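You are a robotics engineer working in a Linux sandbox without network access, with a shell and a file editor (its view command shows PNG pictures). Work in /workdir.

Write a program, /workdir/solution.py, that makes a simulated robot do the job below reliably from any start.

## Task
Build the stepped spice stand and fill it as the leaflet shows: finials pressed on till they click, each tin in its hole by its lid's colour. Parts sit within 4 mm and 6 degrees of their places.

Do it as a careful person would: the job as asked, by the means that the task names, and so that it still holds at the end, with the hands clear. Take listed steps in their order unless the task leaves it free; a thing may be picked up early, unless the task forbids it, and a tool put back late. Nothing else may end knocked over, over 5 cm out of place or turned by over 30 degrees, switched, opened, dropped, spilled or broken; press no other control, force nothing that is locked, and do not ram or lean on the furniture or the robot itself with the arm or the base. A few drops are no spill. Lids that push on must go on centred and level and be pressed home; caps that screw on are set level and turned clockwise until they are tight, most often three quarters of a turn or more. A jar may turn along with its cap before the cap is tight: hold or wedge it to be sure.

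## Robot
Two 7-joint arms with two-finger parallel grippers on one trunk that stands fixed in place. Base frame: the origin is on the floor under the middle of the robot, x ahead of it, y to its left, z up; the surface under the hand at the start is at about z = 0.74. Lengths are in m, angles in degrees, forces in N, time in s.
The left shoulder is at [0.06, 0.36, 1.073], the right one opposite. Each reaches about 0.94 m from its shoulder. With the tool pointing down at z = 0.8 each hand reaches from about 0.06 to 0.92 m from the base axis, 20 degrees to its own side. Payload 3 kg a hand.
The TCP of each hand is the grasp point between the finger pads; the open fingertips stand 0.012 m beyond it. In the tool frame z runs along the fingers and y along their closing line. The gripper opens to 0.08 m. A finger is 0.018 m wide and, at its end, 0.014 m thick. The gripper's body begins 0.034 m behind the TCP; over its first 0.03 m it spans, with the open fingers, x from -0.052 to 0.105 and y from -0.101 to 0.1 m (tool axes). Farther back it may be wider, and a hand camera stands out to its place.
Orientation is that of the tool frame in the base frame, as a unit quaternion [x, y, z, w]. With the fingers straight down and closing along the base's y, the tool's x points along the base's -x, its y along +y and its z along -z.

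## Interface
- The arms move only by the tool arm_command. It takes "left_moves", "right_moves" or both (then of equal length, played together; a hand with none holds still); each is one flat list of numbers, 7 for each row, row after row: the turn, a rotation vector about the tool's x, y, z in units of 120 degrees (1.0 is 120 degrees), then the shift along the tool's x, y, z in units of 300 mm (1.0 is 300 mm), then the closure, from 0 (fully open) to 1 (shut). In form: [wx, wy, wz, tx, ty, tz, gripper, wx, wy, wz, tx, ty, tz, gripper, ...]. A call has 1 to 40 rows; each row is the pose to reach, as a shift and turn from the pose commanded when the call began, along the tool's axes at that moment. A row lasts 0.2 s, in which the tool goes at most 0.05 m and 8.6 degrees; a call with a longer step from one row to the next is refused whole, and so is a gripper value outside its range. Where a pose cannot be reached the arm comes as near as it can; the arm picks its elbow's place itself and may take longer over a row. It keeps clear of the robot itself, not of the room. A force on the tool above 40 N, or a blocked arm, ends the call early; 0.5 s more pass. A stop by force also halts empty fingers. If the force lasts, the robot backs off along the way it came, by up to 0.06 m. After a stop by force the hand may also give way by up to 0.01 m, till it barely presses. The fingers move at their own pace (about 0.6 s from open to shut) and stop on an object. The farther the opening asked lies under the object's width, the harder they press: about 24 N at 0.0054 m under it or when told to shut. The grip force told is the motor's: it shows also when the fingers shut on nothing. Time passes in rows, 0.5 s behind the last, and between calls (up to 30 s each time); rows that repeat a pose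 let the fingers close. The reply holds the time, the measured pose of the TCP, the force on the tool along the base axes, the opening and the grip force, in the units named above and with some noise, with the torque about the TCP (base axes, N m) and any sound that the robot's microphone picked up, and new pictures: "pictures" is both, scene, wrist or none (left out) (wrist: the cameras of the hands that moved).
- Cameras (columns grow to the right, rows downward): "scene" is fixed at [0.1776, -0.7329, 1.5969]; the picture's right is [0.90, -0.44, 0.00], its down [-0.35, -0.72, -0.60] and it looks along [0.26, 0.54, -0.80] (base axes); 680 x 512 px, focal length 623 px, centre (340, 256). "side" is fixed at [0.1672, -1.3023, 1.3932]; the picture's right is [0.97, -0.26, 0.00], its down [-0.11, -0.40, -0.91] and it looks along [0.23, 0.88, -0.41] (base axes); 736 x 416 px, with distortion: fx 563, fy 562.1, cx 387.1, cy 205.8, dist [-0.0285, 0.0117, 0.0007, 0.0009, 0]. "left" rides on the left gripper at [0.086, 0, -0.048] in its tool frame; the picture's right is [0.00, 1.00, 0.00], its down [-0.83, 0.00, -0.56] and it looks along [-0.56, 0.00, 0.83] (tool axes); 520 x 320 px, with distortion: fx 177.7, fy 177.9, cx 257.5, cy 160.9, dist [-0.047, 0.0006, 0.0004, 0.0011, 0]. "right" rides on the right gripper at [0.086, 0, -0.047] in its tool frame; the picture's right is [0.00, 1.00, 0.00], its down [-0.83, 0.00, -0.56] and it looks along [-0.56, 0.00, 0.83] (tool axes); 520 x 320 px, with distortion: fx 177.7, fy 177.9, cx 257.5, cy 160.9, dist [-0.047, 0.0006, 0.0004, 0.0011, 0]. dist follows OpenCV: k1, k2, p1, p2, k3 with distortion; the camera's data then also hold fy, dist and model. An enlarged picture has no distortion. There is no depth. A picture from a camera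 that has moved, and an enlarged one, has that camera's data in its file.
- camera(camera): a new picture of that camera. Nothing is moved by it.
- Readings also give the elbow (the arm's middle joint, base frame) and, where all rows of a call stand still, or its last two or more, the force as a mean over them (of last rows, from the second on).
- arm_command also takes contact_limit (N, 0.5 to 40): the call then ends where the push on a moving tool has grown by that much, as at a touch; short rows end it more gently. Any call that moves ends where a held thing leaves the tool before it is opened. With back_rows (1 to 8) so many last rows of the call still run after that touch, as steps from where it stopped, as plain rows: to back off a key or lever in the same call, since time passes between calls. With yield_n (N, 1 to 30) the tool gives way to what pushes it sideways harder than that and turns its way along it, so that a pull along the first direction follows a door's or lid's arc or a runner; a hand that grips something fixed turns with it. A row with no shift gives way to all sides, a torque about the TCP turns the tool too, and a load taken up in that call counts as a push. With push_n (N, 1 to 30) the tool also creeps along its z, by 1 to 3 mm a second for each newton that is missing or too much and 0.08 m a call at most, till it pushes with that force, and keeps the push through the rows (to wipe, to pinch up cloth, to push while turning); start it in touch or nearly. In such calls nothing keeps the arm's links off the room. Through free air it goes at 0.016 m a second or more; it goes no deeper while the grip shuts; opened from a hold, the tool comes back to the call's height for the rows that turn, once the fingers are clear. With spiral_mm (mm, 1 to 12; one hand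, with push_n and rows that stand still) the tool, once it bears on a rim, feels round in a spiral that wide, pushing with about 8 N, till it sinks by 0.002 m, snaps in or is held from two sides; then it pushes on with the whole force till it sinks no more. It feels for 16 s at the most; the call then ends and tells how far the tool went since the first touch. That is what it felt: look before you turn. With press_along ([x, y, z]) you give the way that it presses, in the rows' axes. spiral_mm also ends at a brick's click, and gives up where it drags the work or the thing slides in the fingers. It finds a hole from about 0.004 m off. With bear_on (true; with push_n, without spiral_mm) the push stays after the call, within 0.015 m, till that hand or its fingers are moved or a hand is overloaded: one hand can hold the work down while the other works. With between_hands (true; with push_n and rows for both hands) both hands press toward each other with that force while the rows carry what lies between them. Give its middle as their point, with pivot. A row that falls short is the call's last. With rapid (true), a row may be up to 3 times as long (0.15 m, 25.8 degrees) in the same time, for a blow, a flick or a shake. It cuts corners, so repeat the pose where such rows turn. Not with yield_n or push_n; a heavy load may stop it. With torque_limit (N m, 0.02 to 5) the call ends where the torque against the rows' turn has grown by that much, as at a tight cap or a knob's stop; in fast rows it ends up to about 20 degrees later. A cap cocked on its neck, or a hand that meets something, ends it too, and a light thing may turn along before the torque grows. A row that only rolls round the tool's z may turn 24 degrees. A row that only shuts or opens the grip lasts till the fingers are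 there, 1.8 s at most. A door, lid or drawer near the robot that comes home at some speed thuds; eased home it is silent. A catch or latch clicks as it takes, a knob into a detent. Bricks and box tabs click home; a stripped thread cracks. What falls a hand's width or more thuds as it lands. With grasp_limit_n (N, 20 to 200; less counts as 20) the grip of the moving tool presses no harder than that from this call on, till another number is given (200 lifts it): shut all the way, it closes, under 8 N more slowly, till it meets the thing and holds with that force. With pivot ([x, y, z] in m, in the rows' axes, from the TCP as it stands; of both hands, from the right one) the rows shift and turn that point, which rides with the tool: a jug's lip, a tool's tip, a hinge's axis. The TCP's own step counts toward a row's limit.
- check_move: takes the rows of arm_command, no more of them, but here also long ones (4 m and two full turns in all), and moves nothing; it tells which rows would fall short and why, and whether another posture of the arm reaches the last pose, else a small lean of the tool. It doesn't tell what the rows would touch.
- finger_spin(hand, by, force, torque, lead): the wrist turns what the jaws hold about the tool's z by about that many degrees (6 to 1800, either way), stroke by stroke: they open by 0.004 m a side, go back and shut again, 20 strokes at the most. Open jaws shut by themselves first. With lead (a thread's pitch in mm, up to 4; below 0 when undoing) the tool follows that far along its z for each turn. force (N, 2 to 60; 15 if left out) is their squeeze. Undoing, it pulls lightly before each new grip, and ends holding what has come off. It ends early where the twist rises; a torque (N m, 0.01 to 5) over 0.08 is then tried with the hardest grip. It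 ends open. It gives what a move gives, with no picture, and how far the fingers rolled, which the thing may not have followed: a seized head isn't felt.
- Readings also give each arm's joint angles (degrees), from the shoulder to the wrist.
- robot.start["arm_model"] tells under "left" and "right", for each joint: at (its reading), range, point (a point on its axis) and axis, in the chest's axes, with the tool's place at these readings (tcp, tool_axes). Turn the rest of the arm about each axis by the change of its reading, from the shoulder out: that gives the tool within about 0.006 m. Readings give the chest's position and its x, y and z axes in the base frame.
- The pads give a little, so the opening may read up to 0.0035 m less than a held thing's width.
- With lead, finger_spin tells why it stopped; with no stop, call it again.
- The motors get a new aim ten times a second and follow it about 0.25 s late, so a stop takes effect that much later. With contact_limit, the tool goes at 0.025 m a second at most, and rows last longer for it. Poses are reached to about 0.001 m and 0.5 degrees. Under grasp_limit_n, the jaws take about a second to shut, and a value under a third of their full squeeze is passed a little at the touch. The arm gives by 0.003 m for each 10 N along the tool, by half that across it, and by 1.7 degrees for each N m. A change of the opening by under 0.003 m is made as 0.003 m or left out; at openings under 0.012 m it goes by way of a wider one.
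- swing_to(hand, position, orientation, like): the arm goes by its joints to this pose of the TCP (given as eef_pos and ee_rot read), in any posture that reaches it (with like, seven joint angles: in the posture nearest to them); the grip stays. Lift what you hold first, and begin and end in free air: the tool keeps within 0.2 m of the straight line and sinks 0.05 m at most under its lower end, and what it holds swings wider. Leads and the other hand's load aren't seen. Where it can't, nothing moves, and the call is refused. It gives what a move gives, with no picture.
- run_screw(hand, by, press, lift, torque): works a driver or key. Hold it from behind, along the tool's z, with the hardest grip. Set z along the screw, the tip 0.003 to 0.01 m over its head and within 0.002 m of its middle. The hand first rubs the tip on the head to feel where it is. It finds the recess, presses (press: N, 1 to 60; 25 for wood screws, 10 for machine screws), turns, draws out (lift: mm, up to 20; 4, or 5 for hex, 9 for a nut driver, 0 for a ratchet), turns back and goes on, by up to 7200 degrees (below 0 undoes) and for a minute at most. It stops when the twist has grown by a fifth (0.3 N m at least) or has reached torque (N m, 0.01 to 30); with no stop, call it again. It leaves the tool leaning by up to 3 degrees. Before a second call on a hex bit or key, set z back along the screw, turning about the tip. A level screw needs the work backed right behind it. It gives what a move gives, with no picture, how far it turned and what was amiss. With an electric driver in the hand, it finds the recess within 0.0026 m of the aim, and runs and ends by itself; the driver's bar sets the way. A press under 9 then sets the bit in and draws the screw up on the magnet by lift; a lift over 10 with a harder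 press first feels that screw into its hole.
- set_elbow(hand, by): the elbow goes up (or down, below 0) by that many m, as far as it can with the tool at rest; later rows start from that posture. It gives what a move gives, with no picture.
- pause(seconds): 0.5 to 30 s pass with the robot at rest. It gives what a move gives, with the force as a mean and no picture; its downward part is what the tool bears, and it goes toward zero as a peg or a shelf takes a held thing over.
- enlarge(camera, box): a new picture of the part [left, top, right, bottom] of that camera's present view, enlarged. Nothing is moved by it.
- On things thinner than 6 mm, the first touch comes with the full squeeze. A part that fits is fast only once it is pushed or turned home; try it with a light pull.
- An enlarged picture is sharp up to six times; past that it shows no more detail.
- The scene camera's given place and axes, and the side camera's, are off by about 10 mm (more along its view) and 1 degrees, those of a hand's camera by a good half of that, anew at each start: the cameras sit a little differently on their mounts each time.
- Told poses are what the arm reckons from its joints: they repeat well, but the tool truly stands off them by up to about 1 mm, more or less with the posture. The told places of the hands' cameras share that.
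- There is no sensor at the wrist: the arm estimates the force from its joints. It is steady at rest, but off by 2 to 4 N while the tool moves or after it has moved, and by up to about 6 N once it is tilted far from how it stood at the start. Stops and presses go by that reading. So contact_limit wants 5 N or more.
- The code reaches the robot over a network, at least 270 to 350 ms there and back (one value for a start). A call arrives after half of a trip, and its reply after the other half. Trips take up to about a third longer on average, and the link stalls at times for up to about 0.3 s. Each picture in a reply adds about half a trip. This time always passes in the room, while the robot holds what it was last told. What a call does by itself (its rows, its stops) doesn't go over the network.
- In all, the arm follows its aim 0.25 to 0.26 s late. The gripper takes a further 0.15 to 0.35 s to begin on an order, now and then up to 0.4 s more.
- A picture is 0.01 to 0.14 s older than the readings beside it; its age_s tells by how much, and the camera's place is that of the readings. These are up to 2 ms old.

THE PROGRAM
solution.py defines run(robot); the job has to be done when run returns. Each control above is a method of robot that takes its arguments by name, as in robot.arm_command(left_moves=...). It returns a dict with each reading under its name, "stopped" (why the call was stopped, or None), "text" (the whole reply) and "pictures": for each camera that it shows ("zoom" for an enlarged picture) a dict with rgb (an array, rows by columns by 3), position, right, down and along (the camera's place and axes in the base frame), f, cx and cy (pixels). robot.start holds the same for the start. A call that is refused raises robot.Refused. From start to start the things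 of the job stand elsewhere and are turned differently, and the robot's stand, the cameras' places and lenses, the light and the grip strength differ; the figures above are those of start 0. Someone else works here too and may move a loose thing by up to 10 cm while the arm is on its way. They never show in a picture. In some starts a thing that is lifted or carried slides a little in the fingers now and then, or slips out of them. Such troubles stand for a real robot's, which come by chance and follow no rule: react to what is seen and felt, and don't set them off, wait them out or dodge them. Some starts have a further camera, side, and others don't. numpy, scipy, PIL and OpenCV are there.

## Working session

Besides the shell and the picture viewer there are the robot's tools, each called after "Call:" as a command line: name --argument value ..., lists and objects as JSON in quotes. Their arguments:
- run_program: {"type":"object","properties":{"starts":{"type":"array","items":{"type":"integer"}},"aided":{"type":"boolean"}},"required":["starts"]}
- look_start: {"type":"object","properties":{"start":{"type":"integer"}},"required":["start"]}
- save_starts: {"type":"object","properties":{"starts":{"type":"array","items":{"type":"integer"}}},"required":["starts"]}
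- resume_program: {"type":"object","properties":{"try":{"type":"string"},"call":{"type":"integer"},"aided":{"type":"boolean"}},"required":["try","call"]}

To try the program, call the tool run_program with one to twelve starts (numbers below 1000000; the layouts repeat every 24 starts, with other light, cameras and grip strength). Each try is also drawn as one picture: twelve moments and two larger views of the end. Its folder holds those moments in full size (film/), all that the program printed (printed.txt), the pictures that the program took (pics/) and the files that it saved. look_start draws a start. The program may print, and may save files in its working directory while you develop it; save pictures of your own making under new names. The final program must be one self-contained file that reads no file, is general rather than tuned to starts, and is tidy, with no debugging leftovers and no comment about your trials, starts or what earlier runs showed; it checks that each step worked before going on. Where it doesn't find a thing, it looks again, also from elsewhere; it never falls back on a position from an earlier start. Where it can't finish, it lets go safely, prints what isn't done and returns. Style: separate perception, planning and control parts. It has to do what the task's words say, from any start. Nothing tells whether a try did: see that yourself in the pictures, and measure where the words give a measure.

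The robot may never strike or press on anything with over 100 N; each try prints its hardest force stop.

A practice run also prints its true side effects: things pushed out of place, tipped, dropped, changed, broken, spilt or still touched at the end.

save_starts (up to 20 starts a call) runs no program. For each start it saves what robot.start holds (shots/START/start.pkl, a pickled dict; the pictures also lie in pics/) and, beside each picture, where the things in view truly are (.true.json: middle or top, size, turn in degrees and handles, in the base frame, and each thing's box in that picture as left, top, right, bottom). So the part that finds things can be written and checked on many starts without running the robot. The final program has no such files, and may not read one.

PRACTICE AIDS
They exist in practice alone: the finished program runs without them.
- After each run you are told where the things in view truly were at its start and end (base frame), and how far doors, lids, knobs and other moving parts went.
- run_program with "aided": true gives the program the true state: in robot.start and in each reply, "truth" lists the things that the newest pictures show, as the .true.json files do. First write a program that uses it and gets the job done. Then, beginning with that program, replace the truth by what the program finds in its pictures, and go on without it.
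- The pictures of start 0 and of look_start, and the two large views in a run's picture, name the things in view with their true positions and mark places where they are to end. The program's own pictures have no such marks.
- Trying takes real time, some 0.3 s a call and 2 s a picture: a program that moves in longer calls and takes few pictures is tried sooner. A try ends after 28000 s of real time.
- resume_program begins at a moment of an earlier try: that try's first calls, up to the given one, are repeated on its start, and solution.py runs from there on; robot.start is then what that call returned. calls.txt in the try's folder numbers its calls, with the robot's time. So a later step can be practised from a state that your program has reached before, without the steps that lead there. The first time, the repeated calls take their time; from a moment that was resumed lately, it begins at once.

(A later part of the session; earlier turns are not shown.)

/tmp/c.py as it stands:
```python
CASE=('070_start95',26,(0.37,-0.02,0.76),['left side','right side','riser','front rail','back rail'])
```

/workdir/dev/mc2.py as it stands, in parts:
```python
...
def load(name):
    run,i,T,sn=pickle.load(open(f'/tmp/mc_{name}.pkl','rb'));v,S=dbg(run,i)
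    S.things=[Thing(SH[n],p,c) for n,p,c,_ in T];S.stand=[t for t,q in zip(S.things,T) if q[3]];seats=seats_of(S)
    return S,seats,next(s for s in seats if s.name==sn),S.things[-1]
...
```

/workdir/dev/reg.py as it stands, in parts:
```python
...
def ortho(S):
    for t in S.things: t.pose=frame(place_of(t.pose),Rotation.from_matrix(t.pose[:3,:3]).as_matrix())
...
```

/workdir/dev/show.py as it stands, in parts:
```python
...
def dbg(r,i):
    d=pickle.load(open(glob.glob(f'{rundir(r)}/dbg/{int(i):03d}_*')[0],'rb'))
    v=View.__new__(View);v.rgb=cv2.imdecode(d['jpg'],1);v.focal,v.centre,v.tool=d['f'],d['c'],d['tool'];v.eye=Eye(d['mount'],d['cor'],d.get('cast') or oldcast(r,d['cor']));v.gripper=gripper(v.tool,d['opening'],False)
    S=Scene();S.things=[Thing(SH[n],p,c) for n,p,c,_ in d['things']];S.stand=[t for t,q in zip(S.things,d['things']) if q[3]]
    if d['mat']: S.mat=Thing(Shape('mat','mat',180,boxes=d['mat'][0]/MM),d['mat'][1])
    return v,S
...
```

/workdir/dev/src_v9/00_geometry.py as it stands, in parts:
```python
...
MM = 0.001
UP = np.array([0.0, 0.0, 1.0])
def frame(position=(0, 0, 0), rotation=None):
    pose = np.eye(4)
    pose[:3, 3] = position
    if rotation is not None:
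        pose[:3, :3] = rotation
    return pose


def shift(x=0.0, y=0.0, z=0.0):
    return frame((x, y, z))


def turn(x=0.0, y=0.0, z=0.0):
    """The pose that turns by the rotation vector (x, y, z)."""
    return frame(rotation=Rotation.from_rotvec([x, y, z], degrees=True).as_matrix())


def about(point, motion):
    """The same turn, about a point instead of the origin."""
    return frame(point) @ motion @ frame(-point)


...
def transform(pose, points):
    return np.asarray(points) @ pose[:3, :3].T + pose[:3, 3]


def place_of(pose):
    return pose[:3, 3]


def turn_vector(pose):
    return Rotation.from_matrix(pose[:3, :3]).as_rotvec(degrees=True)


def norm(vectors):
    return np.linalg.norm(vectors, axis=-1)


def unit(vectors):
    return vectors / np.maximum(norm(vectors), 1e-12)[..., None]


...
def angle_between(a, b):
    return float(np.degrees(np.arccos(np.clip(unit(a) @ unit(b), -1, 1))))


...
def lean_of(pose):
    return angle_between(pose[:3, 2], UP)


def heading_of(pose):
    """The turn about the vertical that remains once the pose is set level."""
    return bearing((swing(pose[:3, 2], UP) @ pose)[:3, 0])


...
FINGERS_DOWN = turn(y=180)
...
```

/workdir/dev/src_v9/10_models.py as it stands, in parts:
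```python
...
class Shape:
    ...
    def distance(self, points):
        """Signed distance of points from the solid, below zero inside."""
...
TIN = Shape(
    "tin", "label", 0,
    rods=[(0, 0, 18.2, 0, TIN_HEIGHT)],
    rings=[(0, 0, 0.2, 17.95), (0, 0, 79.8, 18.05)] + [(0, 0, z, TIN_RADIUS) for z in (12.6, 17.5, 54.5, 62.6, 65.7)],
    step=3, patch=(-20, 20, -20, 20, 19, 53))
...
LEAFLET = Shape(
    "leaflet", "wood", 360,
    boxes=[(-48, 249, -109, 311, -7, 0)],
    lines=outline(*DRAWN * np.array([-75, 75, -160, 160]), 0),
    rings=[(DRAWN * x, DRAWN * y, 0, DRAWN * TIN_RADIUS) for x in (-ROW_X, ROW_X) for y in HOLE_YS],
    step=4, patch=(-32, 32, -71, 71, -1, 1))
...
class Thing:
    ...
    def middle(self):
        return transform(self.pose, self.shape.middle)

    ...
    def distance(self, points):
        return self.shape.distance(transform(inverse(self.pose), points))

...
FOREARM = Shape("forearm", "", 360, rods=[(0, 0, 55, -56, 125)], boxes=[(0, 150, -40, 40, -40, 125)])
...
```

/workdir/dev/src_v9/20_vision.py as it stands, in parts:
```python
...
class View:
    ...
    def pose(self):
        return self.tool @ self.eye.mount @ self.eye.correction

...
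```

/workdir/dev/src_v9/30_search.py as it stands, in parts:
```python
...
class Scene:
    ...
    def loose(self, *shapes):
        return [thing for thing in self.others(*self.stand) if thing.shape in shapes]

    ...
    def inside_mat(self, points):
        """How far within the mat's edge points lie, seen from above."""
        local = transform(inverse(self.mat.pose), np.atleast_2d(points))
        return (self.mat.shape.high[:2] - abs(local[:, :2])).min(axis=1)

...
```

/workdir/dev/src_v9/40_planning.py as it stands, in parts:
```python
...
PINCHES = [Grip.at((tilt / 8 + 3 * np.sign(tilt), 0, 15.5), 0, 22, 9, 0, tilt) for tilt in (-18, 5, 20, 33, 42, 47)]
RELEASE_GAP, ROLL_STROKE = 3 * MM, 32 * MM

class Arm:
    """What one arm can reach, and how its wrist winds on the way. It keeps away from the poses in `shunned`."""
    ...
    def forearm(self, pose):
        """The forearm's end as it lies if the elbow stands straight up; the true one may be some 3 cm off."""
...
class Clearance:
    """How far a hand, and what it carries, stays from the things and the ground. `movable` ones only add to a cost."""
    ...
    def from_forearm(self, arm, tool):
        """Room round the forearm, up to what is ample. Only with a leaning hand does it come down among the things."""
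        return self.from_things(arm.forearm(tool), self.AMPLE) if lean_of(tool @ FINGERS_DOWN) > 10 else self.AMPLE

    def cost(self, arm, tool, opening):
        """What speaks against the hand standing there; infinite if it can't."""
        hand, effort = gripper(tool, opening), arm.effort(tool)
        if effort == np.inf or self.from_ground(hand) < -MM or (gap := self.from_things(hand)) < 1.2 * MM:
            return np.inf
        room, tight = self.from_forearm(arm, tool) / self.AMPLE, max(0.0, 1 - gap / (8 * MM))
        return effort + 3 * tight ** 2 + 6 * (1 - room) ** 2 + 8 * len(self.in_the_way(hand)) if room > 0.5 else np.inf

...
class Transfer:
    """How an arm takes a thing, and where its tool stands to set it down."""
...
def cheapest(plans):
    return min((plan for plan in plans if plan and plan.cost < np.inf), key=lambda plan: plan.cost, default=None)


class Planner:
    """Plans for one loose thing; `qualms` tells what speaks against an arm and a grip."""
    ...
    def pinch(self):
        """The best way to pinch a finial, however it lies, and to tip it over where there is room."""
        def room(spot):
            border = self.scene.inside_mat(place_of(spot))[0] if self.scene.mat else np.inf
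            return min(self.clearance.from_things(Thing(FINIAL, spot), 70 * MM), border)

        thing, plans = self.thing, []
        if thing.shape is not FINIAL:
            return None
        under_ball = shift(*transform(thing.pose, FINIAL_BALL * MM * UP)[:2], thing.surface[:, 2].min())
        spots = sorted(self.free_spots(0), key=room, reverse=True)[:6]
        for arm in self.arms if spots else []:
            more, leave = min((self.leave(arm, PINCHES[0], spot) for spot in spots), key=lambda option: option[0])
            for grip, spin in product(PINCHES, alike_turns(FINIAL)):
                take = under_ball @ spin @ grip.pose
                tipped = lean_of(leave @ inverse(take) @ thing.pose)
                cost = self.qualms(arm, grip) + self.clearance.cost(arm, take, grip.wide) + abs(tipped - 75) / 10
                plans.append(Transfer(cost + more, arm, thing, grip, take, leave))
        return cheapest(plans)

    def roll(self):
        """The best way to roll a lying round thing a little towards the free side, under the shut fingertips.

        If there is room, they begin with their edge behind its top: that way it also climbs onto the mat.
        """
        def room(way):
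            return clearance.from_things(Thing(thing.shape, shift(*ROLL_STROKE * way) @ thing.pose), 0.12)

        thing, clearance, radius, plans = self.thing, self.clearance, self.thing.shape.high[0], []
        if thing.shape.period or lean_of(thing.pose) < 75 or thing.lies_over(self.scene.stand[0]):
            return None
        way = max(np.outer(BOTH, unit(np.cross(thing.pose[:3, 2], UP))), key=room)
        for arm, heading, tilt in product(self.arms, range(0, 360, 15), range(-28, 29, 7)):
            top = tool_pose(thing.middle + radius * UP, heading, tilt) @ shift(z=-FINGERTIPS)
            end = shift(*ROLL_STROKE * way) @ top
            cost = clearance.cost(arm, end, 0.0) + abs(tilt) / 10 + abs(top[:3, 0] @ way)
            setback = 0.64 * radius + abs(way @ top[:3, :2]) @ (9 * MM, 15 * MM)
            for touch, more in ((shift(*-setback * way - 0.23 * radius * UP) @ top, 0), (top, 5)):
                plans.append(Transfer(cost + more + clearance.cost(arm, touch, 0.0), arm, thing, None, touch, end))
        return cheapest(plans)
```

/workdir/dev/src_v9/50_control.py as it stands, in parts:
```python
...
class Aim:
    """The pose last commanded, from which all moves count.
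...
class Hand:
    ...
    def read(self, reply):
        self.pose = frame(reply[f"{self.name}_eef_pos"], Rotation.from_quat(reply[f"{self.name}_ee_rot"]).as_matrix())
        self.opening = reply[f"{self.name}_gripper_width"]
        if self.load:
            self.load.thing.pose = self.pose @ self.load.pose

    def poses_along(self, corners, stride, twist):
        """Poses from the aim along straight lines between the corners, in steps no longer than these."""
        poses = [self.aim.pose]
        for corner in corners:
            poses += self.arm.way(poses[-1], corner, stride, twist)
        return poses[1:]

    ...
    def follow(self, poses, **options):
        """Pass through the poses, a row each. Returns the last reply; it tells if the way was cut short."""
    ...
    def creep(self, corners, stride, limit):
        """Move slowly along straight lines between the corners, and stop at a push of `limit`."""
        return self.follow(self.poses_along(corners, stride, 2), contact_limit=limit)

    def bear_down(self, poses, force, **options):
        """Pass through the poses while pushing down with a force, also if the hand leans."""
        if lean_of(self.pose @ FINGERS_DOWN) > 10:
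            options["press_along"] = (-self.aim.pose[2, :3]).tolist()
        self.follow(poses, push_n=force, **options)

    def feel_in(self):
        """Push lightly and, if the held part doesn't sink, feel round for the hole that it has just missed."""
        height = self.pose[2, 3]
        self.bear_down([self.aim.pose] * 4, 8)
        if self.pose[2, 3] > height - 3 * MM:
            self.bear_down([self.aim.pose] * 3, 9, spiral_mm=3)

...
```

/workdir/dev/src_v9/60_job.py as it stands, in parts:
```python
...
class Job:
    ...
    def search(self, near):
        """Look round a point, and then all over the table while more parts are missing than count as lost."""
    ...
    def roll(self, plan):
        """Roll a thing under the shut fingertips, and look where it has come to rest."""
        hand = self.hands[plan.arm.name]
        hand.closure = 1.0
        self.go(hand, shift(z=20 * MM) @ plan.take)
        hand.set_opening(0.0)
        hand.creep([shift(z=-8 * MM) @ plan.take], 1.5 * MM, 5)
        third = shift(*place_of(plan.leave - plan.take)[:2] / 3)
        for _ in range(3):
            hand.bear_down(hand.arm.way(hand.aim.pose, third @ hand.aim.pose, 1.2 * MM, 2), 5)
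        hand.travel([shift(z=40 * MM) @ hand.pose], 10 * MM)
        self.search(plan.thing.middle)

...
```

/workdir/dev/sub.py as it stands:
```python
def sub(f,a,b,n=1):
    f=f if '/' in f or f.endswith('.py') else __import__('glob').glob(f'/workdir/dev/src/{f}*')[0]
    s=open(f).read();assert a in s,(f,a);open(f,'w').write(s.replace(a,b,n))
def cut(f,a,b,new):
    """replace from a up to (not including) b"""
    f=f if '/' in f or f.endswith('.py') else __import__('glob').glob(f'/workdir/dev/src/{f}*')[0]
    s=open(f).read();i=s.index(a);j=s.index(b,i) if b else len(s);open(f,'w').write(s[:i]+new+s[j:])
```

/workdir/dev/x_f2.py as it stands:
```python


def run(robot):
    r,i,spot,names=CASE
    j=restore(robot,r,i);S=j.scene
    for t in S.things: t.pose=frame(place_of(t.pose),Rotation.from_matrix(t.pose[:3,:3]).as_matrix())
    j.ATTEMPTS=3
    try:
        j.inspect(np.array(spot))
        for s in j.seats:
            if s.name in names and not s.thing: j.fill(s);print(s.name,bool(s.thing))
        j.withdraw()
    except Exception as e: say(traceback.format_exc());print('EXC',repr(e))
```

Call:
save_starts --starts '[108,110,112,113]'

```text
shots/108: start.pkl, pics/000_scene.true.json, pics/000_right.true.json, pics/000_left.true.json, pics/000_side.true.json
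shots/110: start.pkl, pics/000_scene.true.json, pics/000_right.true.json, pics/000_left.true.json, pics/000_side.true.json
shots/112: start.pkl, pics/000_scene.true.json, pics/000_right.true.json, pics/000_left.true.json, pics/000_side.true.json
shots/113: start.pkl, pics/000_scene.true.json, pics/000_right.true.json, pics/000_left.true.json, pics/000_side.true.json
```

```bash
cd /workdir; cat > /tmp/x.py <<'E'
from reg import *
import json
for r,i in (('074_start110',84),('074_start110',87),('074_start113',82),('056_start89',135)):
    v,S=dbg(r,i);ortho(S)
    L=S.loose(LEAFLET)[0];t=max(S.loose(TIN),key=lambda t:t.middle[0])
    print(r,'tin',t.middle*1e3,t.pose[:3,2],'inside mat',S.inside_mat(t.middle)*1e3,'leaf gap',L.distance(t.surface).min()*1e3,'mat',S.mat.shape.high*1e3,S.mat.middle*1e3,heading_of(S.mat.pose))
    st=r.split('start')[1]
    for f in glob.glob(f'/workdir/shots/{st}/pics/*scene.true.json'):
        d=json.load(open(f));d=d if isinstance(d,list) else d.get('things',d)
        for x in d:
            if any(k in str(x.get('name')) for k in('mat','leaf')): print('   ',{k:x[k] for k in x if k!='box'})
E
dev/py /tmp/x.py; awk '/INSPECT \[ 0.83 -0.08\]/{f=1} f' runs/074_start110/trace.txt | head -16 | cut -c1-230; echo; awk '/INSPECT \[0.67 0.08\]/{f=1} f' runs/074_start110/trace.txt | head -13 | cut -c1-230
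```

```text
074_start110 tin [831.006 -88.222 758.197] [-0.096 -0.995 -0.003] inside mat [-26.926] leaf gap -3.4388814464733075 mat [179.576 349.069   0.   ] [623.747 -45.615 746.   ] 0.976538121700287
074_start110 tin [827.037 -85.412 758.653] [-0.06  -0.998 -0.004] inside mat [-23.006] leaf gap -2.2823104233883895 mat [179.576 349.069   0.   ] [623.747 -45.615 746.   ] 0.976538121700287
074_start113 tin [805.607 -76.952 757.667] [-0.226 -0.974 -0.002] inside mat [-25.654] leaf gap -0.15002672875524814 mat [178.847 348.531   0.   ] [601.101 -76.195 746.   ] 0.22557276487350458
056_start89 tin [761.504 337.793 757.295] [ 0.011  1.    -0.006] inside mat [-65.502] leaf gap 179.2175997029065 mat [348.75 177.5    0.  ] [601.861 -76.459 746.   ] 89.99999999999999
 566.4 c296 INSPECT [ 0.83 -0.08] gone [] new [] missing {} #93
 566.4 c296 ROLLED green tin right [823.01 -83.66 787.56 -41.29 154.1    7.65] [791.24 -87.48 787.56]
 573.4 c299    arm r 10 [-253.   -26.5  189. ]  -> [841.1 -85.3 803.7] F [0.5, 1.5, -1.2] w 0.0 19.7 q [11, 64, 12, 64, -20, 32, 15]
 574.7 c300    arm r 2 [0. 0. 0.]  -> [841.2 -85.4 803.8] F [0.5, 1.4, -1.3] w 0.0 20.0 q [11, 64, 12, 64, -20, 32, 15]
 579.3 c301    arm r 19 [10.   0.1 26.1] {'contact_limit': 5} -> [841.9 -85.6 776.7] F [2.9, 0.9, 0.4] w 0.0 19.4 q [12, 68, 12, 62, -20, 31, 15]
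 583.4 c302    arm r 16 [16.7  4.9 -6.4] {'push_n': 5, 'press_along': [0.35836794954530066, 5.968772835622374e-17, 0.9335804264972015]} -> [828.9 -86.4 778.3] F [15.3, 0.3, 5.3] w 0.0 20.1 q [12, 64, 10, 68, -21, 27, 17]
 587.5 c303    arm r 16 [16.6  4.8 -6.7] {'push_n': 5, 'press_along': [0.3744868366916896, -0.0010230732037907753, 0.9272316660176527]} -> [808.8 -87.4 776.4] F [11.2, -1.2, 3.1] w 0.0 19.5 q [12, 61, 10, 76, -22, 23, 19]
 591.5 c304    arm r 16 [16.7  4.8 -6.6] {'push_n': 5, 'press_along': [0.37024241515469586, 0.0007457389913530232, 0.9289348727945219]} -> [792.7 -86.6 780.7] F [17.7, -1.8, 6.4] w 0.0 19.3 q [13, 58, 9, 82, -23, 20, 21]
 593.6 c305    arm r 6 [-15.1   0.  -37.1]  -> [786.3 -85.  813.9] F [0.7, 2.2, -1.1] w 0.0 19.9 q [12, 53, 10, 85, -22, 23, 20]
 594.8 c306    arm r 1 [-10.8  -0.  -28. ]  -> [786.6 -84.5 844.2] F [1.1, 1.5, -0.9] w 0.0 19.7 q [12, 49, 11, 86, -21, 25, 19]
 595.9 c307    arm r 1 [-11.3   0.4 -28.1]  -> [786.4 -84.  873.8] F [1.1, 2.3, -1.4] w 0.0 19.4 q [11, 46, 12, 87, -20, 28, 19]
 597.1 c308    arm r 1 [-10.6   0.5 -27.6]  -> [787.1 -83.8 904. ] F [-0.7, 2.2, -2.0] w 0.0 19.1 q [10, 44, 13, 87, -19, 30, 18]
 598.1 c309    arm r 1 [-11.5   0.  -27.9]  -> [787.5 -84.  933.3] F [1.5, 0.7, -2.9] w 0.0 19.6 q [10, 41, 13, 87, -18, 33, 17]
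 599.2 c310    arm r 1 [-10.9  -0.3 -27.2]  -> [787.8 -83.3 962.7] F [0.9, 1.2, -1.6] w 0.0 19.6 q [10, 39, 14, 86, -17, 36, 16]
 602.2 c311    swi r 1 [0 0 0] {'hand': 'right', 'position': [0.45, -0.3, 1.14], 'like': [4.6, 6.4, 5.2, 108.6, -0.6, 64.9, 10.0], 'orientation': [0.0, 1.0, 0.0, 6.123233995736766e-17]} -> [ 449.8 -300.1 1140.2] F [1.6, 0.4, -0.4]
 602.2 c311 UNTANGLED [ 449.8  -300.1  1140.2     0.18  179.66    0.18]

 470.0 c250 INSPECT [0.67 0.08] gone [] new [('green tin', [831.0, -88.0, 758.0], 90)] missing {} #84
 482.8 c251    arm l 12 [267.1 385.   66.5]  -> [ 360.5  560.2 1081.3] F [2.8, -0.8, 2.1] w 0.0 17.9 q [-16, -36, -16, 150, -10, 65, -25]
 487.8 c254    arm r 17 [-468.   471.9  271.5]  -> [829.  -88.8 807.2] F [0.1, 2.2, -2.2] w 0.0 19.6 q [10, 64, 14, 61, -20, 42, 14]
 489.1 c255    arm r 2 [-0.  0.  0.]  -> [829.1 -89.6 807.3] F [0.6, 1.9, -2.0] w 0.0 19.4 q [10, 64, 14, 62, -20, 42, 14]
 492.9 c256    arm r 19 [ 6.9  0.2 26.7] {'contact_limit': 5} -> [828.6 -89.1 789.8] F [2.3, 2.4, 1.4] w 0.0 20.0 q [11, 66, 14, 60, -20, 41, 14] stopped in row 15 (right hand): LIM
 495.5 c257    arm r 9 [ 9.7  3.7 -2.4] {'push_n': 5, 'press_along': [0.24230591501849377, -0.0002700556314600873, 0.9701998611714011]} -> [818.7 -88.4 788.7] F [0.6, 0.8, 4.7] w 0.0 19.5 q [11, 64, 14, 65, -20, 39, 15]
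 498.2 c258    arm r 9 [ 9.7  3.7 -2.4] {'push_n': 5, 'press_along': [0.24421496404633028, -1.1999556016425994e-05, 0.9697211203185483]} -> [808.4 -87.7 786.9] F [0.4, -1.1, 3.9] w 0.0 19.1 q [11, 62, 14, 69, -21, 37, 16]
 500.9 c259    arm r 9 [ 9.7  3.7 -2.5] {'push_n': 5, 'press_along': [0.2458722860561999, 0.002213444425449209, 0.9692997057738508]} -> [798.  -87.2 785.1] F [1.7, 1.7, 3.0] w 0.0 19.7 q [11, 60, 13, 73, -21, 34, 17]
 502.9 c260    arm r 6 [ -9.9  -0.2 -38.8]  -> [796.7 -86.8 820.9] F [0.8, 2.1, -1.9] w 0.0 19.5 q [10, 56, 14, 75, -20, 37, 16]
 505.5 c261    arm r 8 [  60.9  -86.3 -263.1]  -> [ 701.1 -201.4 1061.5] F [1.3, -1.3, -0.8] w 0.0 19.6 q [1, 35, 17, 68, -5, 95, 17]
 507.5 c263    arm r 2 [11.8 41.   3.9]  -> [ 688.  -160.9 1061.4] F [1.0, 1.3, -0.7] w 0.0 19.7 q [4, 35, 18, 69, -4, 94, 21]
 509.8 c265    arm r 4 [24.5 96.7  7.7]  -> [ 662.7  -63.6 1062.1] F [0.5, 0.4, -1.9] w 0.0 19.4 q [11, 37, 20, 66, -3, 95, 29]
 509.8 c266 INSPECT [ 0.83 -0.09] gone [] new [] missing {} #87
```

```bash
cd /workdir/dev; cat > /tmp/e.py <<'E'
from sub import *
cut('40','''        If there is room, they begin with their edge behind its top''','''        def room(way):''','''        The farther behind its top there is room for their edge to begin, the better it also climbs onto the mat.
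        """
''')
cut('40','''            setback = 0.64 * radius''','''        return cheapest(plans)''','''            edge = abs(way @ top[:3, :2]) @ (9 * MM, 15 * MM)
            for angle in (0, 20, 40, 55):
                setback, depth = radius * np.sin(np.radians(angle)), radius * (1 - np.cos(np.radians(angle)))
                touch = shift(*-(setback + edge * (angle > 0)) * way - depth * UP) @ top
                more = clearance.cost(arm, touch, 0.0) + (55 - angle) ** 2 / 400
                plans.append(Transfer(cost + more, arm, thing, None, touch, end))
''')
sub('40','RELEASE_GAP, ROLL_STROKE = 3 * MM, 32 * MM','RELEASE_GAP, ROLL_STROKE = 3 * MM, 38 * MM')
cut('50','''    def bear_down(''','''    def feel_in''','''    def bear_on(self, poses, force, way=-UP, **options):
        """Pass through the poses while pushing with a force: downwards, or along `way`."""
        if angle_between(self.pose[:3, 2], way) > 10:
            options["press_along"] = (way @ self.aim.pose[:3, :3]).tolist()
        self.follow(poses, push_n=force, **options)

    def stroke(self, end):
        """Roll what lies under the fingertips along, till they are over `end` or have passed its top.

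        They push forward and down while they go forward and up, so that they follow it over a step and don't wedge it.
        """
        way, summit = unit(place_of(end - self.pose) * (1, 1, 0)), 0.0
        for _ in range(14):
            self.bear_on([shift(*k * 0.6 * MM * (way + UP)) @ self.aim.pose for k in range(1, 7)], 5, unit(way - UP))
            summit = max(summit, self.pose[2, 3])
            if place_of(end - self.pose) @ way < 3 * MM or self.pose[2, 3] < summit - 3 * MM:
                break
        self.follow(self.poses_along([shift(z=40 * MM) @ self.aim.pose], 5 * MM, 8))
        self.aim = Aim(self.pose)

''')
sub('50','self.bear_down([self.aim.pose] * 4, 8)','self.bear_on([self.aim.pose] * 4, 8)')
sub('50','self.bear_down([self.aim.pose] * 3, 9','self.bear_on([self.aim.pose] * 3, 9')
cut('60','''        hand.creep([shift(z=-8 * MM) @ plan.take], 1.5 * MM, 5)''','''        self.search(plan.thing.middle)''','''        hand.creep([shift(z=-4 * MM) @ plan.take], 1.5 * MM, 5)
        hand.stroke(plan.leave)
''')
E
python3 /tmp/e.py 2>&1 || dev/py /tmp/e.py; PYTHONPATH=. python3 - <<'E'
print(open('src/50_control.py').read().count('def stroke'))
E
cat py; echo "CASE=('074_start110',84,(.82,-.088,.76),['green tin'])" > /tmp/c.py; ./build.sh resume.py /tmp/c.py x_f2.py; sed -n 249,252p ../runs/074_start110/calls.txt | cut -c1-150
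```

```text
Traceback (most recent call last):
  File "/tmp/e.py", line 1, in <module>
    from sub import *
ModuleNotFoundError: No module named 'sub'
0
#!/bin/sh
cd /workdir/dev; OMP_NUM_THREADS=1 PYTHONPATH=/workdir/dev:$PYTHONPATH exec python3 "$@"
2227 ../solution.py
249 470.0 s arm_command
250 470.4 s enlarge
251 482.8 s arm_command
252 483.2 s check_movebash: dev/py: No such file or directory
```

```bash
cd /workdir/dev; ./py /tmp/e.py; grep -c "def stroke" src/50_control.py; cat > /tmp/x.py <<'E'
from reg import *
for r,i in (('074_start110',84),('074_start110',90),('074_start113',82)):
    v,S=dbg(r,i);ortho(S)
    t=max(S.loose(TIN),key=lambda t:t.middle[0]);arms=[Arm(n,(0,0,1.073)) for n in('right','left')]
    t0=time.time();p=Planner(S,arms,t,lambda a,g:0).roll()
    print(r,i,t.middle*1e3,p and (p.arm.name,round(p.cost,1),place_of(p.take)*1e3,turn_vector(p.take),place_of(p.leave)*1e3),time.time()-t0)
E
./py /tmp/x.py; ./build.sh resume.py /tmp/c.py x_f2.py
```

```text
1
074_start110 84 [831.006 -88.222 758.197] ('right', np.float64(11.7), array([828.201, -88.974, 788.04 ]), array([-21.68 , 164.678,   2.662]), array([790.378, -85.315, 788.04 ])) 0.669562816619873
074_start110 90 [826.736 -81.508 758.16 ] ('right', np.float64(10.1), array([839.129, -80.63 , 786.465]), array([-20.771, 157.774,   3.85 ]), array([784.855, -87.161, 787.563])) 0.6564600467681885
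074_start113 82 [805.607 -76.952 757.667] ('right', np.float64(6.2), array([825.689, -82.286, 783.253]), array([  0., 166.,   0.]), array([765.687, -68.362, 787.511])) 0.9060263633728027
2241 ../solution.py
```

Call:
resume_program --try "074_start110" --call 250

```text
start 110: the program ran to its end; ended at 650 s after 91 calls; force stops 0; side effects: none; picture: runs/076_start110/film.png
truly, at the start (base frame, m): rack plinth middle [0.535, -0.013, 0.769], turned -89.0 degrees; stepped side middle [0.528, -0.213, 0.799], turned -89.0 degrees; stepped side middle [0.529, -0.263, 0.799], turned -89.0 degrees; riser block middle [0.696, -0.399, 0.769], turned -45.0 degrees; holed rail middle [0.668, -0.011, 0.756], turned -89.0 degrees; holed rail middle [0.754, -0.009, 0.756], turned -89.0 degrees; basil tin middle [0.682, 0.202, 0.792], turned -104.0 degrees; caraway tin middle [0.545, 0.267, 0.792], turned -87.0 degrees; chilli tin middle [0.613, 0.268, 0.792], turned -70.0 degrees; fennel tin middle [0.745, 0.227, 0.792], turned -119.0 degrees; juniper tin middle [0.445, 0.359, 0.758], turned -179.0 degrees; mace tin middle [0.608, 0.189, 0.792], turned -64.0 degrees; mustard tin middle [0.76, 0.379, 0.758], turned -179.0 degrees; nigella tin middle [0.444, 0.178, 0.792], turned 85.0 degrees; sesame tin middle [0.694, 0.298, 0.792], turned 165.0 degrees; sumac tin middle [0.52, 0.188, 0.792], turned -118.0 degrees
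truly, at the end (base frame, m): rack plinth middle [0.536, -0.018, 0.769], turned -90.0 degrees; stepped side middle [0.536, 0.119, 0.807], turned -90.0 degrees; stepped side middle [0.537, -0.155, 0.807], turned -89.0 degrees; riser block middle [0.567, -0.018, 0.789], turned 91.0 degrees; holed rail middle [0.506, -0.018, 0.807], turned 90.0 degrees; holed rail middle [0.568, -0.018, 0.841], turned -90.0 degrees; basil tin middle [0.567, -0.071, 0.847], turned -172.0 degrees; caraway tin middle [0.545, 0.267, 0.792], turned -87.0 degrees; chilli tin middle [0.613, 0.268, 0.792], turned -70.0 degrees; fennel tin middle [0.745, 0.227, 0.792], turned -119.0 degrees; juniper tin middle [0.445, 0.359, 0.758], turned -179.0 degrees; mace tin middle [0.608, 0.189, 0.792], turned -64.0 degrees; mustard tin middle [0.76, 0.379, 0.758], turned -179.0 degrees; nigella tin middle [0.444, 0.179, 0.792], turned 85.0 degrees; sesame tin middle [0.694, 0.298, 0.792], turned 165.0 degrees; sumac tin middle [0.52, 0.188, 0.792], turned -118.0 degrees
green tin: no way to bring the green tin to its place
green tin True
```

```bash
cd /workdir; grep -E "push_n|ROLLED|INSPECT|TAKE|TROUBLE|SEATED|contact_limit': 5" runs/076_start110/trace.txt | sed -E "s/\{'push_n.*\} ->/push/; s/ w 0.*//; s/arm r [0-9]+ \[[^]]*\]//" | cut -c1-170
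```

```text
 478.3 c7 INSPECT [ 0.82 -0.09] gone [] new [] missing {} #1
 496.0 c13     {'contact_limit': 5} -> [828.5 -88.5 789.8] F [0.9, 0.1, 0.6]
 498.0 c14     push [819.6 -88.3 788.7] F [0.4, -0.7, 1.5]
 500.1 c15     push [810.5 -87.1 787.8] F [0.3, 0.7, 0.8]
 502.1 c16     push [801.9 -86.5 786.1] F [0.6, 1.8, 3.1]
 504.2 c17     push [792.7 -85.6 782.4] F [2.0, -0.1, -1.1]
 513.6 c24 INSPECT [ 0.83 -0.09] gone [] new [] missing {} #4
 513.6 c24 ROLLED green tin right [828.47 -88.95 787.38 -21.68 164.68   2.66] [790.64 -85.34 787.38]
 525.6 c29     {'contact_limit': 5} -> [840.9 -87.8 783.1] F [1.7, 1.7, -0.9]
 527.7 c30     push [836.7 -87.7 786.7] F [5.7, 1.9, 1.4]
 529.8 c31     push [834.  -87.8 790.7] F [3.6, -0.9, 1.5]
 531.8 c32     push [829.6 -87.6 794.3] F [3.4, 0.1, 3.7]
 533.9 c33     push [824.9 -87.3 797.3] F [2.4, -0.3, 2.6]
 536.0 c34     push [819.9 -86.9 799.8] F [2.3, 1.4, 3.0]
 538.0 c35     push [814.4 -86.9 801.2] F [2.5, 0.8, 3.3]
 540.1 c36     push [807.4 -86.6 802.2] F [0.2, -0.5, 2.9]
 542.1 c37     push [800.6 -86.6 802.3] F [0.7, 0.2, 2.1]
 544.2 c38     push [794.4 -85.5 801.9] F [1.0, 1.1, 0.2]
 546.3 c39     push [784.9 -84.5 800.6] F [0.5, 2.4, 2.0]
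 555.4 c46 INSPECT [ 0.83 -0.09] gone ['green tin'] new [('green tin', [792.0, -82.0, 770.0], 90)] missing {} #7
 555.4 c46 ROLLED green tin right [840.76 -87.89 786.71 -20.77 157.77   3.85] [783.86 -84.01 787.81]
 555.4 c48 TAKE green tin right 6.5 [ 6.5  0.  40. ] at [791.74 -82.22 769.85] lean 90 91 46
 582.2 c59 TAKE green tin right 8.1 [-9.  0. 65.] at [ 758.94 -161.95  769.37] lean 90 -140 76
 610.9 c70 TROUBLE bring no way to bring the green tin to its place
 620.1 c76 INSPECT [ 0.54 -0.02] gone [] new [] missing {} #13
 620.1 c78 TAKE green tin right 2.3 [ 0.  0. 64.] at [ 777.35 -124.7   792.9 ] lean 0 61 75
 645.8 c90 SEATED green tin True [-0.48 -0.99 -0.88 -0.19  0.12  0.  ] 0.84 #19 cpu 16
```

```bash
cd /workdir; grep -n -B3 -m2 "TROUBLE.*stopped" runs/074_start108/trace.txt | cut -c1-420; grep -E "TROUBLE|TAKE (teal|blue|red|brown|green|orange|yellow|black|white|purple)|INSPECT" runs/074_start108/trace.txt | grep -B3 -A14 -m1 "stopped" | cut -c1-170; ls runs/074_start108/dbg | grep trouble
```

```text
195- 398.1 c230 TAKE green tin right 9.3 [-9.  0. 65.] at [618.01 -25.73 769.87] lean 90 -148 73
196- 409.9 c231    arm r 20 [-45.5 -47.9 140.7]  -> [606.2 -20.  912.5] F [1.2, 2.1, 2.0] w 0.0483 0.0 q [-25, 39, 55, 119, -37, 22, -78]
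197- 413.3 c232    arm r 14 [41.7 53.  75.3]  -> [607.9 -47.3 831.9] F [0.7, 1.4, 1.0] w 0.0483 0.1 q [15, 41, 1, 120, -57, -31, -127] the right forearm leant on something, up to 27 N stops so far: 1 stopped in row 13 (right hand): the arm was blocked (forearm on something outside)
198: 413.3 c232 TROUBLE take the right hand was stopped: stopped in row 13 (right hand): the arm was blocked (forearm on something outside); the commanded pose is now the measured one
--
227- 483.3 c267 TAKE green tin right 10.4 [-9.  0. 65.] at [627.76 -57.93 768.5 ] lean 90 -143 73
228- 489.8 c268    arm r 20 [18.  -6.2 -5.5]  -> [622.1 -77.5 827.4] F [0.5, 1.0, 0.5] w 0.049 0.0 q [-39, 63, 58, 116, -86, 19, -92] stops so far: 1
229- 493.1 c269    arm r 10 [-3.4 12.8  5.7]  -> [624.1 -78.6 846.6] F [1.0, 0.5, 0.0] w 0.049 0.1 q [-38, 62, 54, 114, -106, 3, -121] the right forearm leant on something, up to 41 N hardest press of base, trunk or arm so far: 34 N stops so far: 2 stopped in row 9 (right hand): the arm was blocked (forearm on something outside)
230: 493.1 c269 TROUBLE take the right hand was stopped: stopped in row 9 (right hand): the arm was blocked (forearm on something outside); the commanded pose is now the measured one
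 385.8 c221 TROUBLE set_down the green tin slipped out of the fingers
 398.1 c228 INSPECT [ 0.66 -0.05] gone [] new [('green tin', [618.0, -26.0, 770.0], 90)] missing {} #81
 398.1 c230 TAKE green tin right 9.3 [-9.  0. 65.] at [618.01 -25.73 769.87] lean 90 -148 73
 413.3 c232 TROUBLE take the right hand was stopped: stopped in row 13 (right hand): the arm was blocked (forearm on something outside); the commanded pose is now the mea
 426.2 c239 INSPECT [ 0.61 -0.05] gone [] new [] missing {} #85
 426.2 c241 TAKE green tin right 10.3 [-9.  0. 65.] at [618.26 -25.64 769.28] lean 90 -148 73
 449.5 c248 TROUBLE set_down the green tin slipped out of the fingers
 457.5 c254 INSPECT [ 0.65 -0.02] gone [] new [('green tin', [633.0, -74.0, 770.0], 90)] missing {} #90
 457.5 c256 TAKE green tin right 3.9 [ 6.5  0.  40. ] at [633.27 -73.77 769.66] lean 90 74 43
 483.3 c267 TAKE green tin right 10.4 [-9.  0. 65.] at [627.76 -57.93 768.5 ] lean 90 -143 73
 493.1 c269 TROUBLE take the right hand was stopped: stopped in row 9 (right hand): the arm was blocked (forearm on something outside); the commanded pose is now the meas
 507.4 c276 INSPECT [ 0.62 -0.08] gone [] new [] missing {} #95
 507.4 c278 TAKE green tin right 11.1 [-9.  0. 65.] at [627.6  -58.58 768.42] lean 90 -143 73
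 518.1 c280 TROUBLE take the right hand was stopped: stopped in row 14 (right hand): the arm was blocked (forearm on something outside); the commanded pose is now the mea
 530.6 c287 INSPECT [ 0.62 -0.08] gone [] new [] missing {} #99
 530.6 c289 TAKE green tin right 11.8 [-9.  0. 65.] at [627.7  -58.57 768.42] lean 90 -143 73
 541.2 c291 TROUBLE take the right hand was stopped: stopped in row 14 (right hand): the arm was blocked (forearm on something outside); the commanded pose is now the mea
 553.8 c298 INSPECT [ 0.62 -0.08] gone [] new [] missing {} #103
025_trouble.pkl
075_trouble.pkl
080_trouble.pkl
084_trouble.pkl
089_trouble.pkl
094_trouble.pkl
098_trouble.pkl
102_trouble.pkl
106_trouble.pkl
```

```bash
cd /workdir/dev; cat > /tmp/x.py <<'E'
from reg import *
import pickle
s0=pickle.load(open('/workdir/shots/108/start.pkl','rb'));M=s0['arm_model']['right']
print(M.keys() if isinstance(M,dict) else M)
J=M['joints'];print([(j['range']) for j in J])
chest=np.array(s0['chest position'])
def fk(q):
    T=frame();out=[]
    for j,a in zip(J,q):
        out.append((transform(T,j['point'])+chest,T[:3,:3]@j['axis']))
        T=T@about(np.array(j['point']),turn(*np.array(j['axis'])*(a-j['at'])))
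    return out,shift(*chest)@T@frame(M['tcp'],np.array(M['tool_axes']).T)
arm=Arm('right',chest)
for i,q in ((84,[15,41,1,120,-57,-31,-127]),(84,[-25,39,55,119,-37,22,-78]),(94,[-38,62,54,114,-106,3,-121]),(94,[-39,63,58,116,-86,19,-92])):
    v,S=dbg('074_start108',i);ortho(S)
    o,T=fk(q);F=arm.forearm(T)
    print('tcp',place_of(T),'z',T[:3,2],'elbow',o[3][0],'j5',o[4],'j6',o[5],'j7',o[6][0])
    print('   model',place_of(F.pose),'back',F.pose[:3,0],'axis',F.pose[:3,2],'room',Clearance(S).from_forearm(arm,T))
    true=Thing(FOREARM,frame(o[5][0],np.column_stack([-o[4][1],np.cross(o[5][1],-o[4][1]),o[5][1]])))
    true2=Thing(FOREARM,frame(o[5][0],np.column_stack([-o[4][1],np.cross(-o[5][1],-o[4][1]),-o[5][1]])))
    for tr in(true,true2): print('   ',sorted([(round(tr.distance(t.surface).min()*1e3),t.name) for t in S.things])[:3])
print(S.stand[0].middle)
E
./py /tmp/x.py
```

```text
dict_keys(['at', 'range', 'point', 'axis', 'slides', 'tcp', 'tool_axes'])Traceback (most recent call last):
  File "/tmp/x.py", line 5, in <module>
    J=M['joints'];print([(j['range']) for j in J])
      ~^^^^^^^^^^
KeyError: 'joints'
```

```bash
cd /workdir/dev; sed -i "s/^J=M\['joints'\].*/J=[dict(at=a,range=r,point=p,axis=x) for a,r,p,x in zip(M['at'],M['range'],M['point'],M['axis'])];print(M['range'])/" /tmp/x.py; ./py /tmp/x.py
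```

```text
dict_keys(['at', 'range', 'point', 'axis', 'slides', 'tcp', 'tool_axes'])
[[-164.0, 164.0], [-99.0, 99.0], [-164.0, 164.0], [6.0, 174.0], [-164.0, 164.0], [-33.0, 179.0], [-209.0, 119.0]]
tcp [ 0.604 -0.045  0.83 ] z [ 0.404  0.571 -0.714] elbow [ 0.32  -0.289  1.257] j5 (array([ 0.514, -0.23 ,  0.921]), array([ 0.31 ,  0.099, -0.945])) j6 (array([ 0.514, -0.23 ,  0.921]), array([-0.912,  0.312, -0.267])) j7 [ 0.564 -0.102  0.902]
   model [ 0.477 -0.094  1.009] back [-0.418 -0.267  0.868] axis [ 0.908 -0.157  0.388] room 0.08
    [(-7, 'holed rail'), (20, 'finial'), (26, 'holed rail')]
    [(11, 'holed rail'), (22, 'finial'), (33, 'stepped side')]
tcp [ 0.606 -0.02   0.912] z [ 0.169  0.38  -0.909] elbow [ 0.302 -0.398  1.289] j5 (array([ 0.519, -0.16 ,  1.064]), array([ 0.38 ,  0.613, -0.692])) j6 (array([ 0.519, -0.16 ,  1.064]), array([-0.786,  0.609,  0.108])) j7 [ 0.589 -0.058  1.002]
   model [ 0.485 -0.099  1.083] back [-0.528 -0.324  0.785] axis [0.01  0.922 0.387] room 0.08
    [(170, 'holed rail'), (171, 'finial'), (183, 'finial')]
    [(170, 'holed rail'), (183, 'finial'), (184, 'finial')]
tcp [ 0.621 -0.075  0.849] z [ 0.38   0.608 -0.697] elbow [ 0.339 -0.493  1.178] j5 (array([ 0.557, -0.27 ,  0.941]), array([ 0.371,  0.648, -0.665])) j6 (array([ 0.557, -0.27 ,  0.941]), array([-0.908,  0.103, -0.406])) j7 [ 0.583 -0.135  0.918]
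   model [ 0.494 -0.134  1.024] back [-0.453 -0.236  0.859] axis [ 0.887 -0.027  0.46 ] room 0.08
    [(0, 'holed rail'), (6, 'stepped side'), (9, 'finial')]
    [(68, 'holed rail'), (70, 'stepped side'), (78, 'finial')]
tcp [ 0.626 -0.082  0.827] z [ 0.293  0.458 -0.839] elbow [ 0.338 -0.495  1.177] j5 (array([ 0.548, -0.249,  0.955]), array([ 0.344,  0.702, -0.623])) j6 (array([ 0.548, -0.249,  0.955]), array([-0.934,  0.327, -0.148])) j7 [ 0.597 -0.127  0.911]
   model [ 0.487 -0.137  0.995] back [-0.401 -0.21   0.892] axis [0.85  0.277 0.448] room 0.07593561461017971
    [(37, 'holed rail'), (40, 'finial'), (52, 'stepped side')]
    [(61, 'holed rail'), (62, 'finial'), (71, 'stepped side')]
[ 0.41  -0.142  0.767]
```

```bash
cd /workdir/dev; cat > /tmp/x.py <<'E'
from reg import *
import pickle
s0=pickle.load(open('/workdir/shots/108/start.pkl','rb'));chest=np.array(s0['chest position'])
def fk(name,q):
    M=s0['arm_model'][name];T=frame();out=[]
    for at,p,x,a in zip(M['at'],M['point'],M['axis'],q):
        out.append((transform(T,p)+chest,T[:3,:3]@x));T=T@about(np.array(p),turn(*np.array(x)*(a-at)))
    return out,shift(*chest)@T@frame(M['tcp'],np.array(M['tool_axes']).T)
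A={n:Arm(n,chest) for n in('left','right')};R=[]
for f in sorted(glob.glob('/workdir/runs/0[2-7]*/trace.txt')):
    for l in open(f):
        m=re.search(r'arm ([lr]) .* q \[(.*?)\]',l)
        if not m or not m[2]: continue
        n='left' if m[1]=='l' else 'right';q=[float(x) for x in m[2].split(',')]
        if 'contact_limit' not in l and 'blocked' not in l: continue
        o,T=fk(n,q);lean=lean_of(T@FINGERS_DOWN)
        if lean<10: continue
        F=A[n].forearm(T);bend=np.degrees(np.arcsin(np.clip(np.cross(F.pose[:3,0],T[:3,2])@F.pose[:3,2]*A[n].side,-1,1)));bend=angle_between(-F.pose[:3,0],T[:3,2])
        R.append((bend,norm(place_of(F.pose)-o[5][0])*1e3,(o[5][0][2]-F.pose[2,3])*1e3,q[5],lean,'blocked' in l,f.split('/')[3]))
for a,b in pairwise([0,10,15,20,25,30,35,40,50,60,180]):
    r=[x for x in R if a<=x[0]<b]
    if r: print(a,b,len(r),'miss pct50/90/100',np.percentile([x[1] for x in r],[50,90,100]).round(),'dz min',round(min(x[2] for x in r)),'q6 min',min(x[3] for x in r),'blocked',sum(x[5] for x in r),sorted({x[6] for x in r if x[1]>70}))
E
./py /tmp/x.py
```

```text
0 10 3 miss pct50/90/100 [65. 65. 66.] dz min -1 q6 min -1.0 blocked 0 []
10 15 6 miss pct50/90/100 [ 48. 110. 163.] dz min -102 q6 min -30.0 blocked 0 ['034_start10']
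15 20 14 miss pct50/90/100 [ 45.  73. 167.] dz min -88 q6 min -31.0 blocked 1 ['070_start98', '074_start108']
20 25 14 miss pct50/90/100 [ 49. 171. 172.] dz min -88 q6 min 0.0 blocked 4 ['074_start108']
25 30 14 miss pct50/90/100 [ 31. 153. 165.] dz min -91 q6 min -17.0 blocked 0 ['044_start1', '049_start21', '071_start95']
30 35 28 miss pct50/90/100 [ 15.  17. 121.] dz min -87 q6 min 13.0 blocked 0 ['076_start110']
35 40 133 miss pct50/90/100 [  8.  19. 172.] dz min -96 q6 min -33.0 blocked 0 ['034_start2', '049_start21', '056_start93', '074_start108', '074_start113']
40 50 111 miss pct50/90/100 [  7.  40. 116.] dz min -82 q6 min 11.0 blocked 0 ['033_start54', '070_start98', '074_start113']
50 60 75 miss pct50/90/100 [11. 38. 69.] dz min -47 q6 min 32.0 blocked 0 []
60 180 52 miss pct50/90/100 [12. 42. 58.] dz min -36 q6 min 46.0 blocked 3 []
```

```bash
cd /workdir/dev; grep -E "TAKE (brown|orange|yellow)|TOOK (brown|orange|yellow)|TROUBLE|SURVEY|SEATED (brown|orange|yellow)" ../runs/074_start112/trace.txt | cut -c1-200 | head -14; i=$(grep -m1 "TOOK brown" ../runs/074_start112/trace.txt | sed 's/.*#//'); j=$(grep -m1 "TOOK blue" ../runs/074_start110/trace.txt ../runs/074_start116/trace.txt | tail -1 | sed 's/.*#//'); python3 show.py 074_start112 $i ${i}r 074_start116:$j ${j}r
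```

```text
  66.5 c38 SURVEY {'tin': 1} [-3.55 -1.24 16.97 -0.12 -0.01  0.96 -0.02 -0.02] [ 6.07  2.09  3.55  0.02  0.28  0.03  0.02 -0.01] cpu 29
 536.3 c271 TAKE brown tin left 4.3 [-6.5  0.  40. ] at [735.37 220.88 756.49] lean 90 -89 -89
 546.0 c275 TOOK brown tin moved [-0.04  1.15 -1.02  0.14  0.04  0.  ] cr 0.56 [-0.16 -0.05  4.49] #106
 561.7 c283 TAKE brown tin right 7.2 [-9.  0. 65.] at [679.95   7.05 769.77] lean 90 -89 106
 572.7 c287 TOOK brown tin moved [ 0.18  0.48  1.37  0.   -0.24  0.  ] cr 0.52 [-0.24 -0.06  4.03] #107
 586.9 c295 TAKE brown tin right 1.6 [ 0.  0. 64.] at [662.92  44.67 804.97] lean 0 76 76
 595.8 c299 TOOK brown tin moved [ 0.03 -0.34  0.16  0.25 -0.09  0.4 ] cr 0.63 [ 0.03 -0.09  4.72] #108
 610.6 c307 SEATED brown tin True [-0.33 -0.17 -0.23  0.02  0.06 -0.  ] 0.72 #111 cpu 126
 695.5 c354 TAKE orange tin left 3.1 [ 0.  0. 77.] at [457.61 188.67 779.49] lean 0 -75 -29
 707.3 c358 TOOK orange tin moved [ 0.55  0.23 -0.66  0.33  0.11 -0.12] cr 0.87 [ 0.26 -0.2   4.18] #124
 721.4 c366 SEATED orange tin True [ 0.02 -0.7  -0.37 -0.03  0.33 -0.  ] 0.71 #127 cpu 131
```

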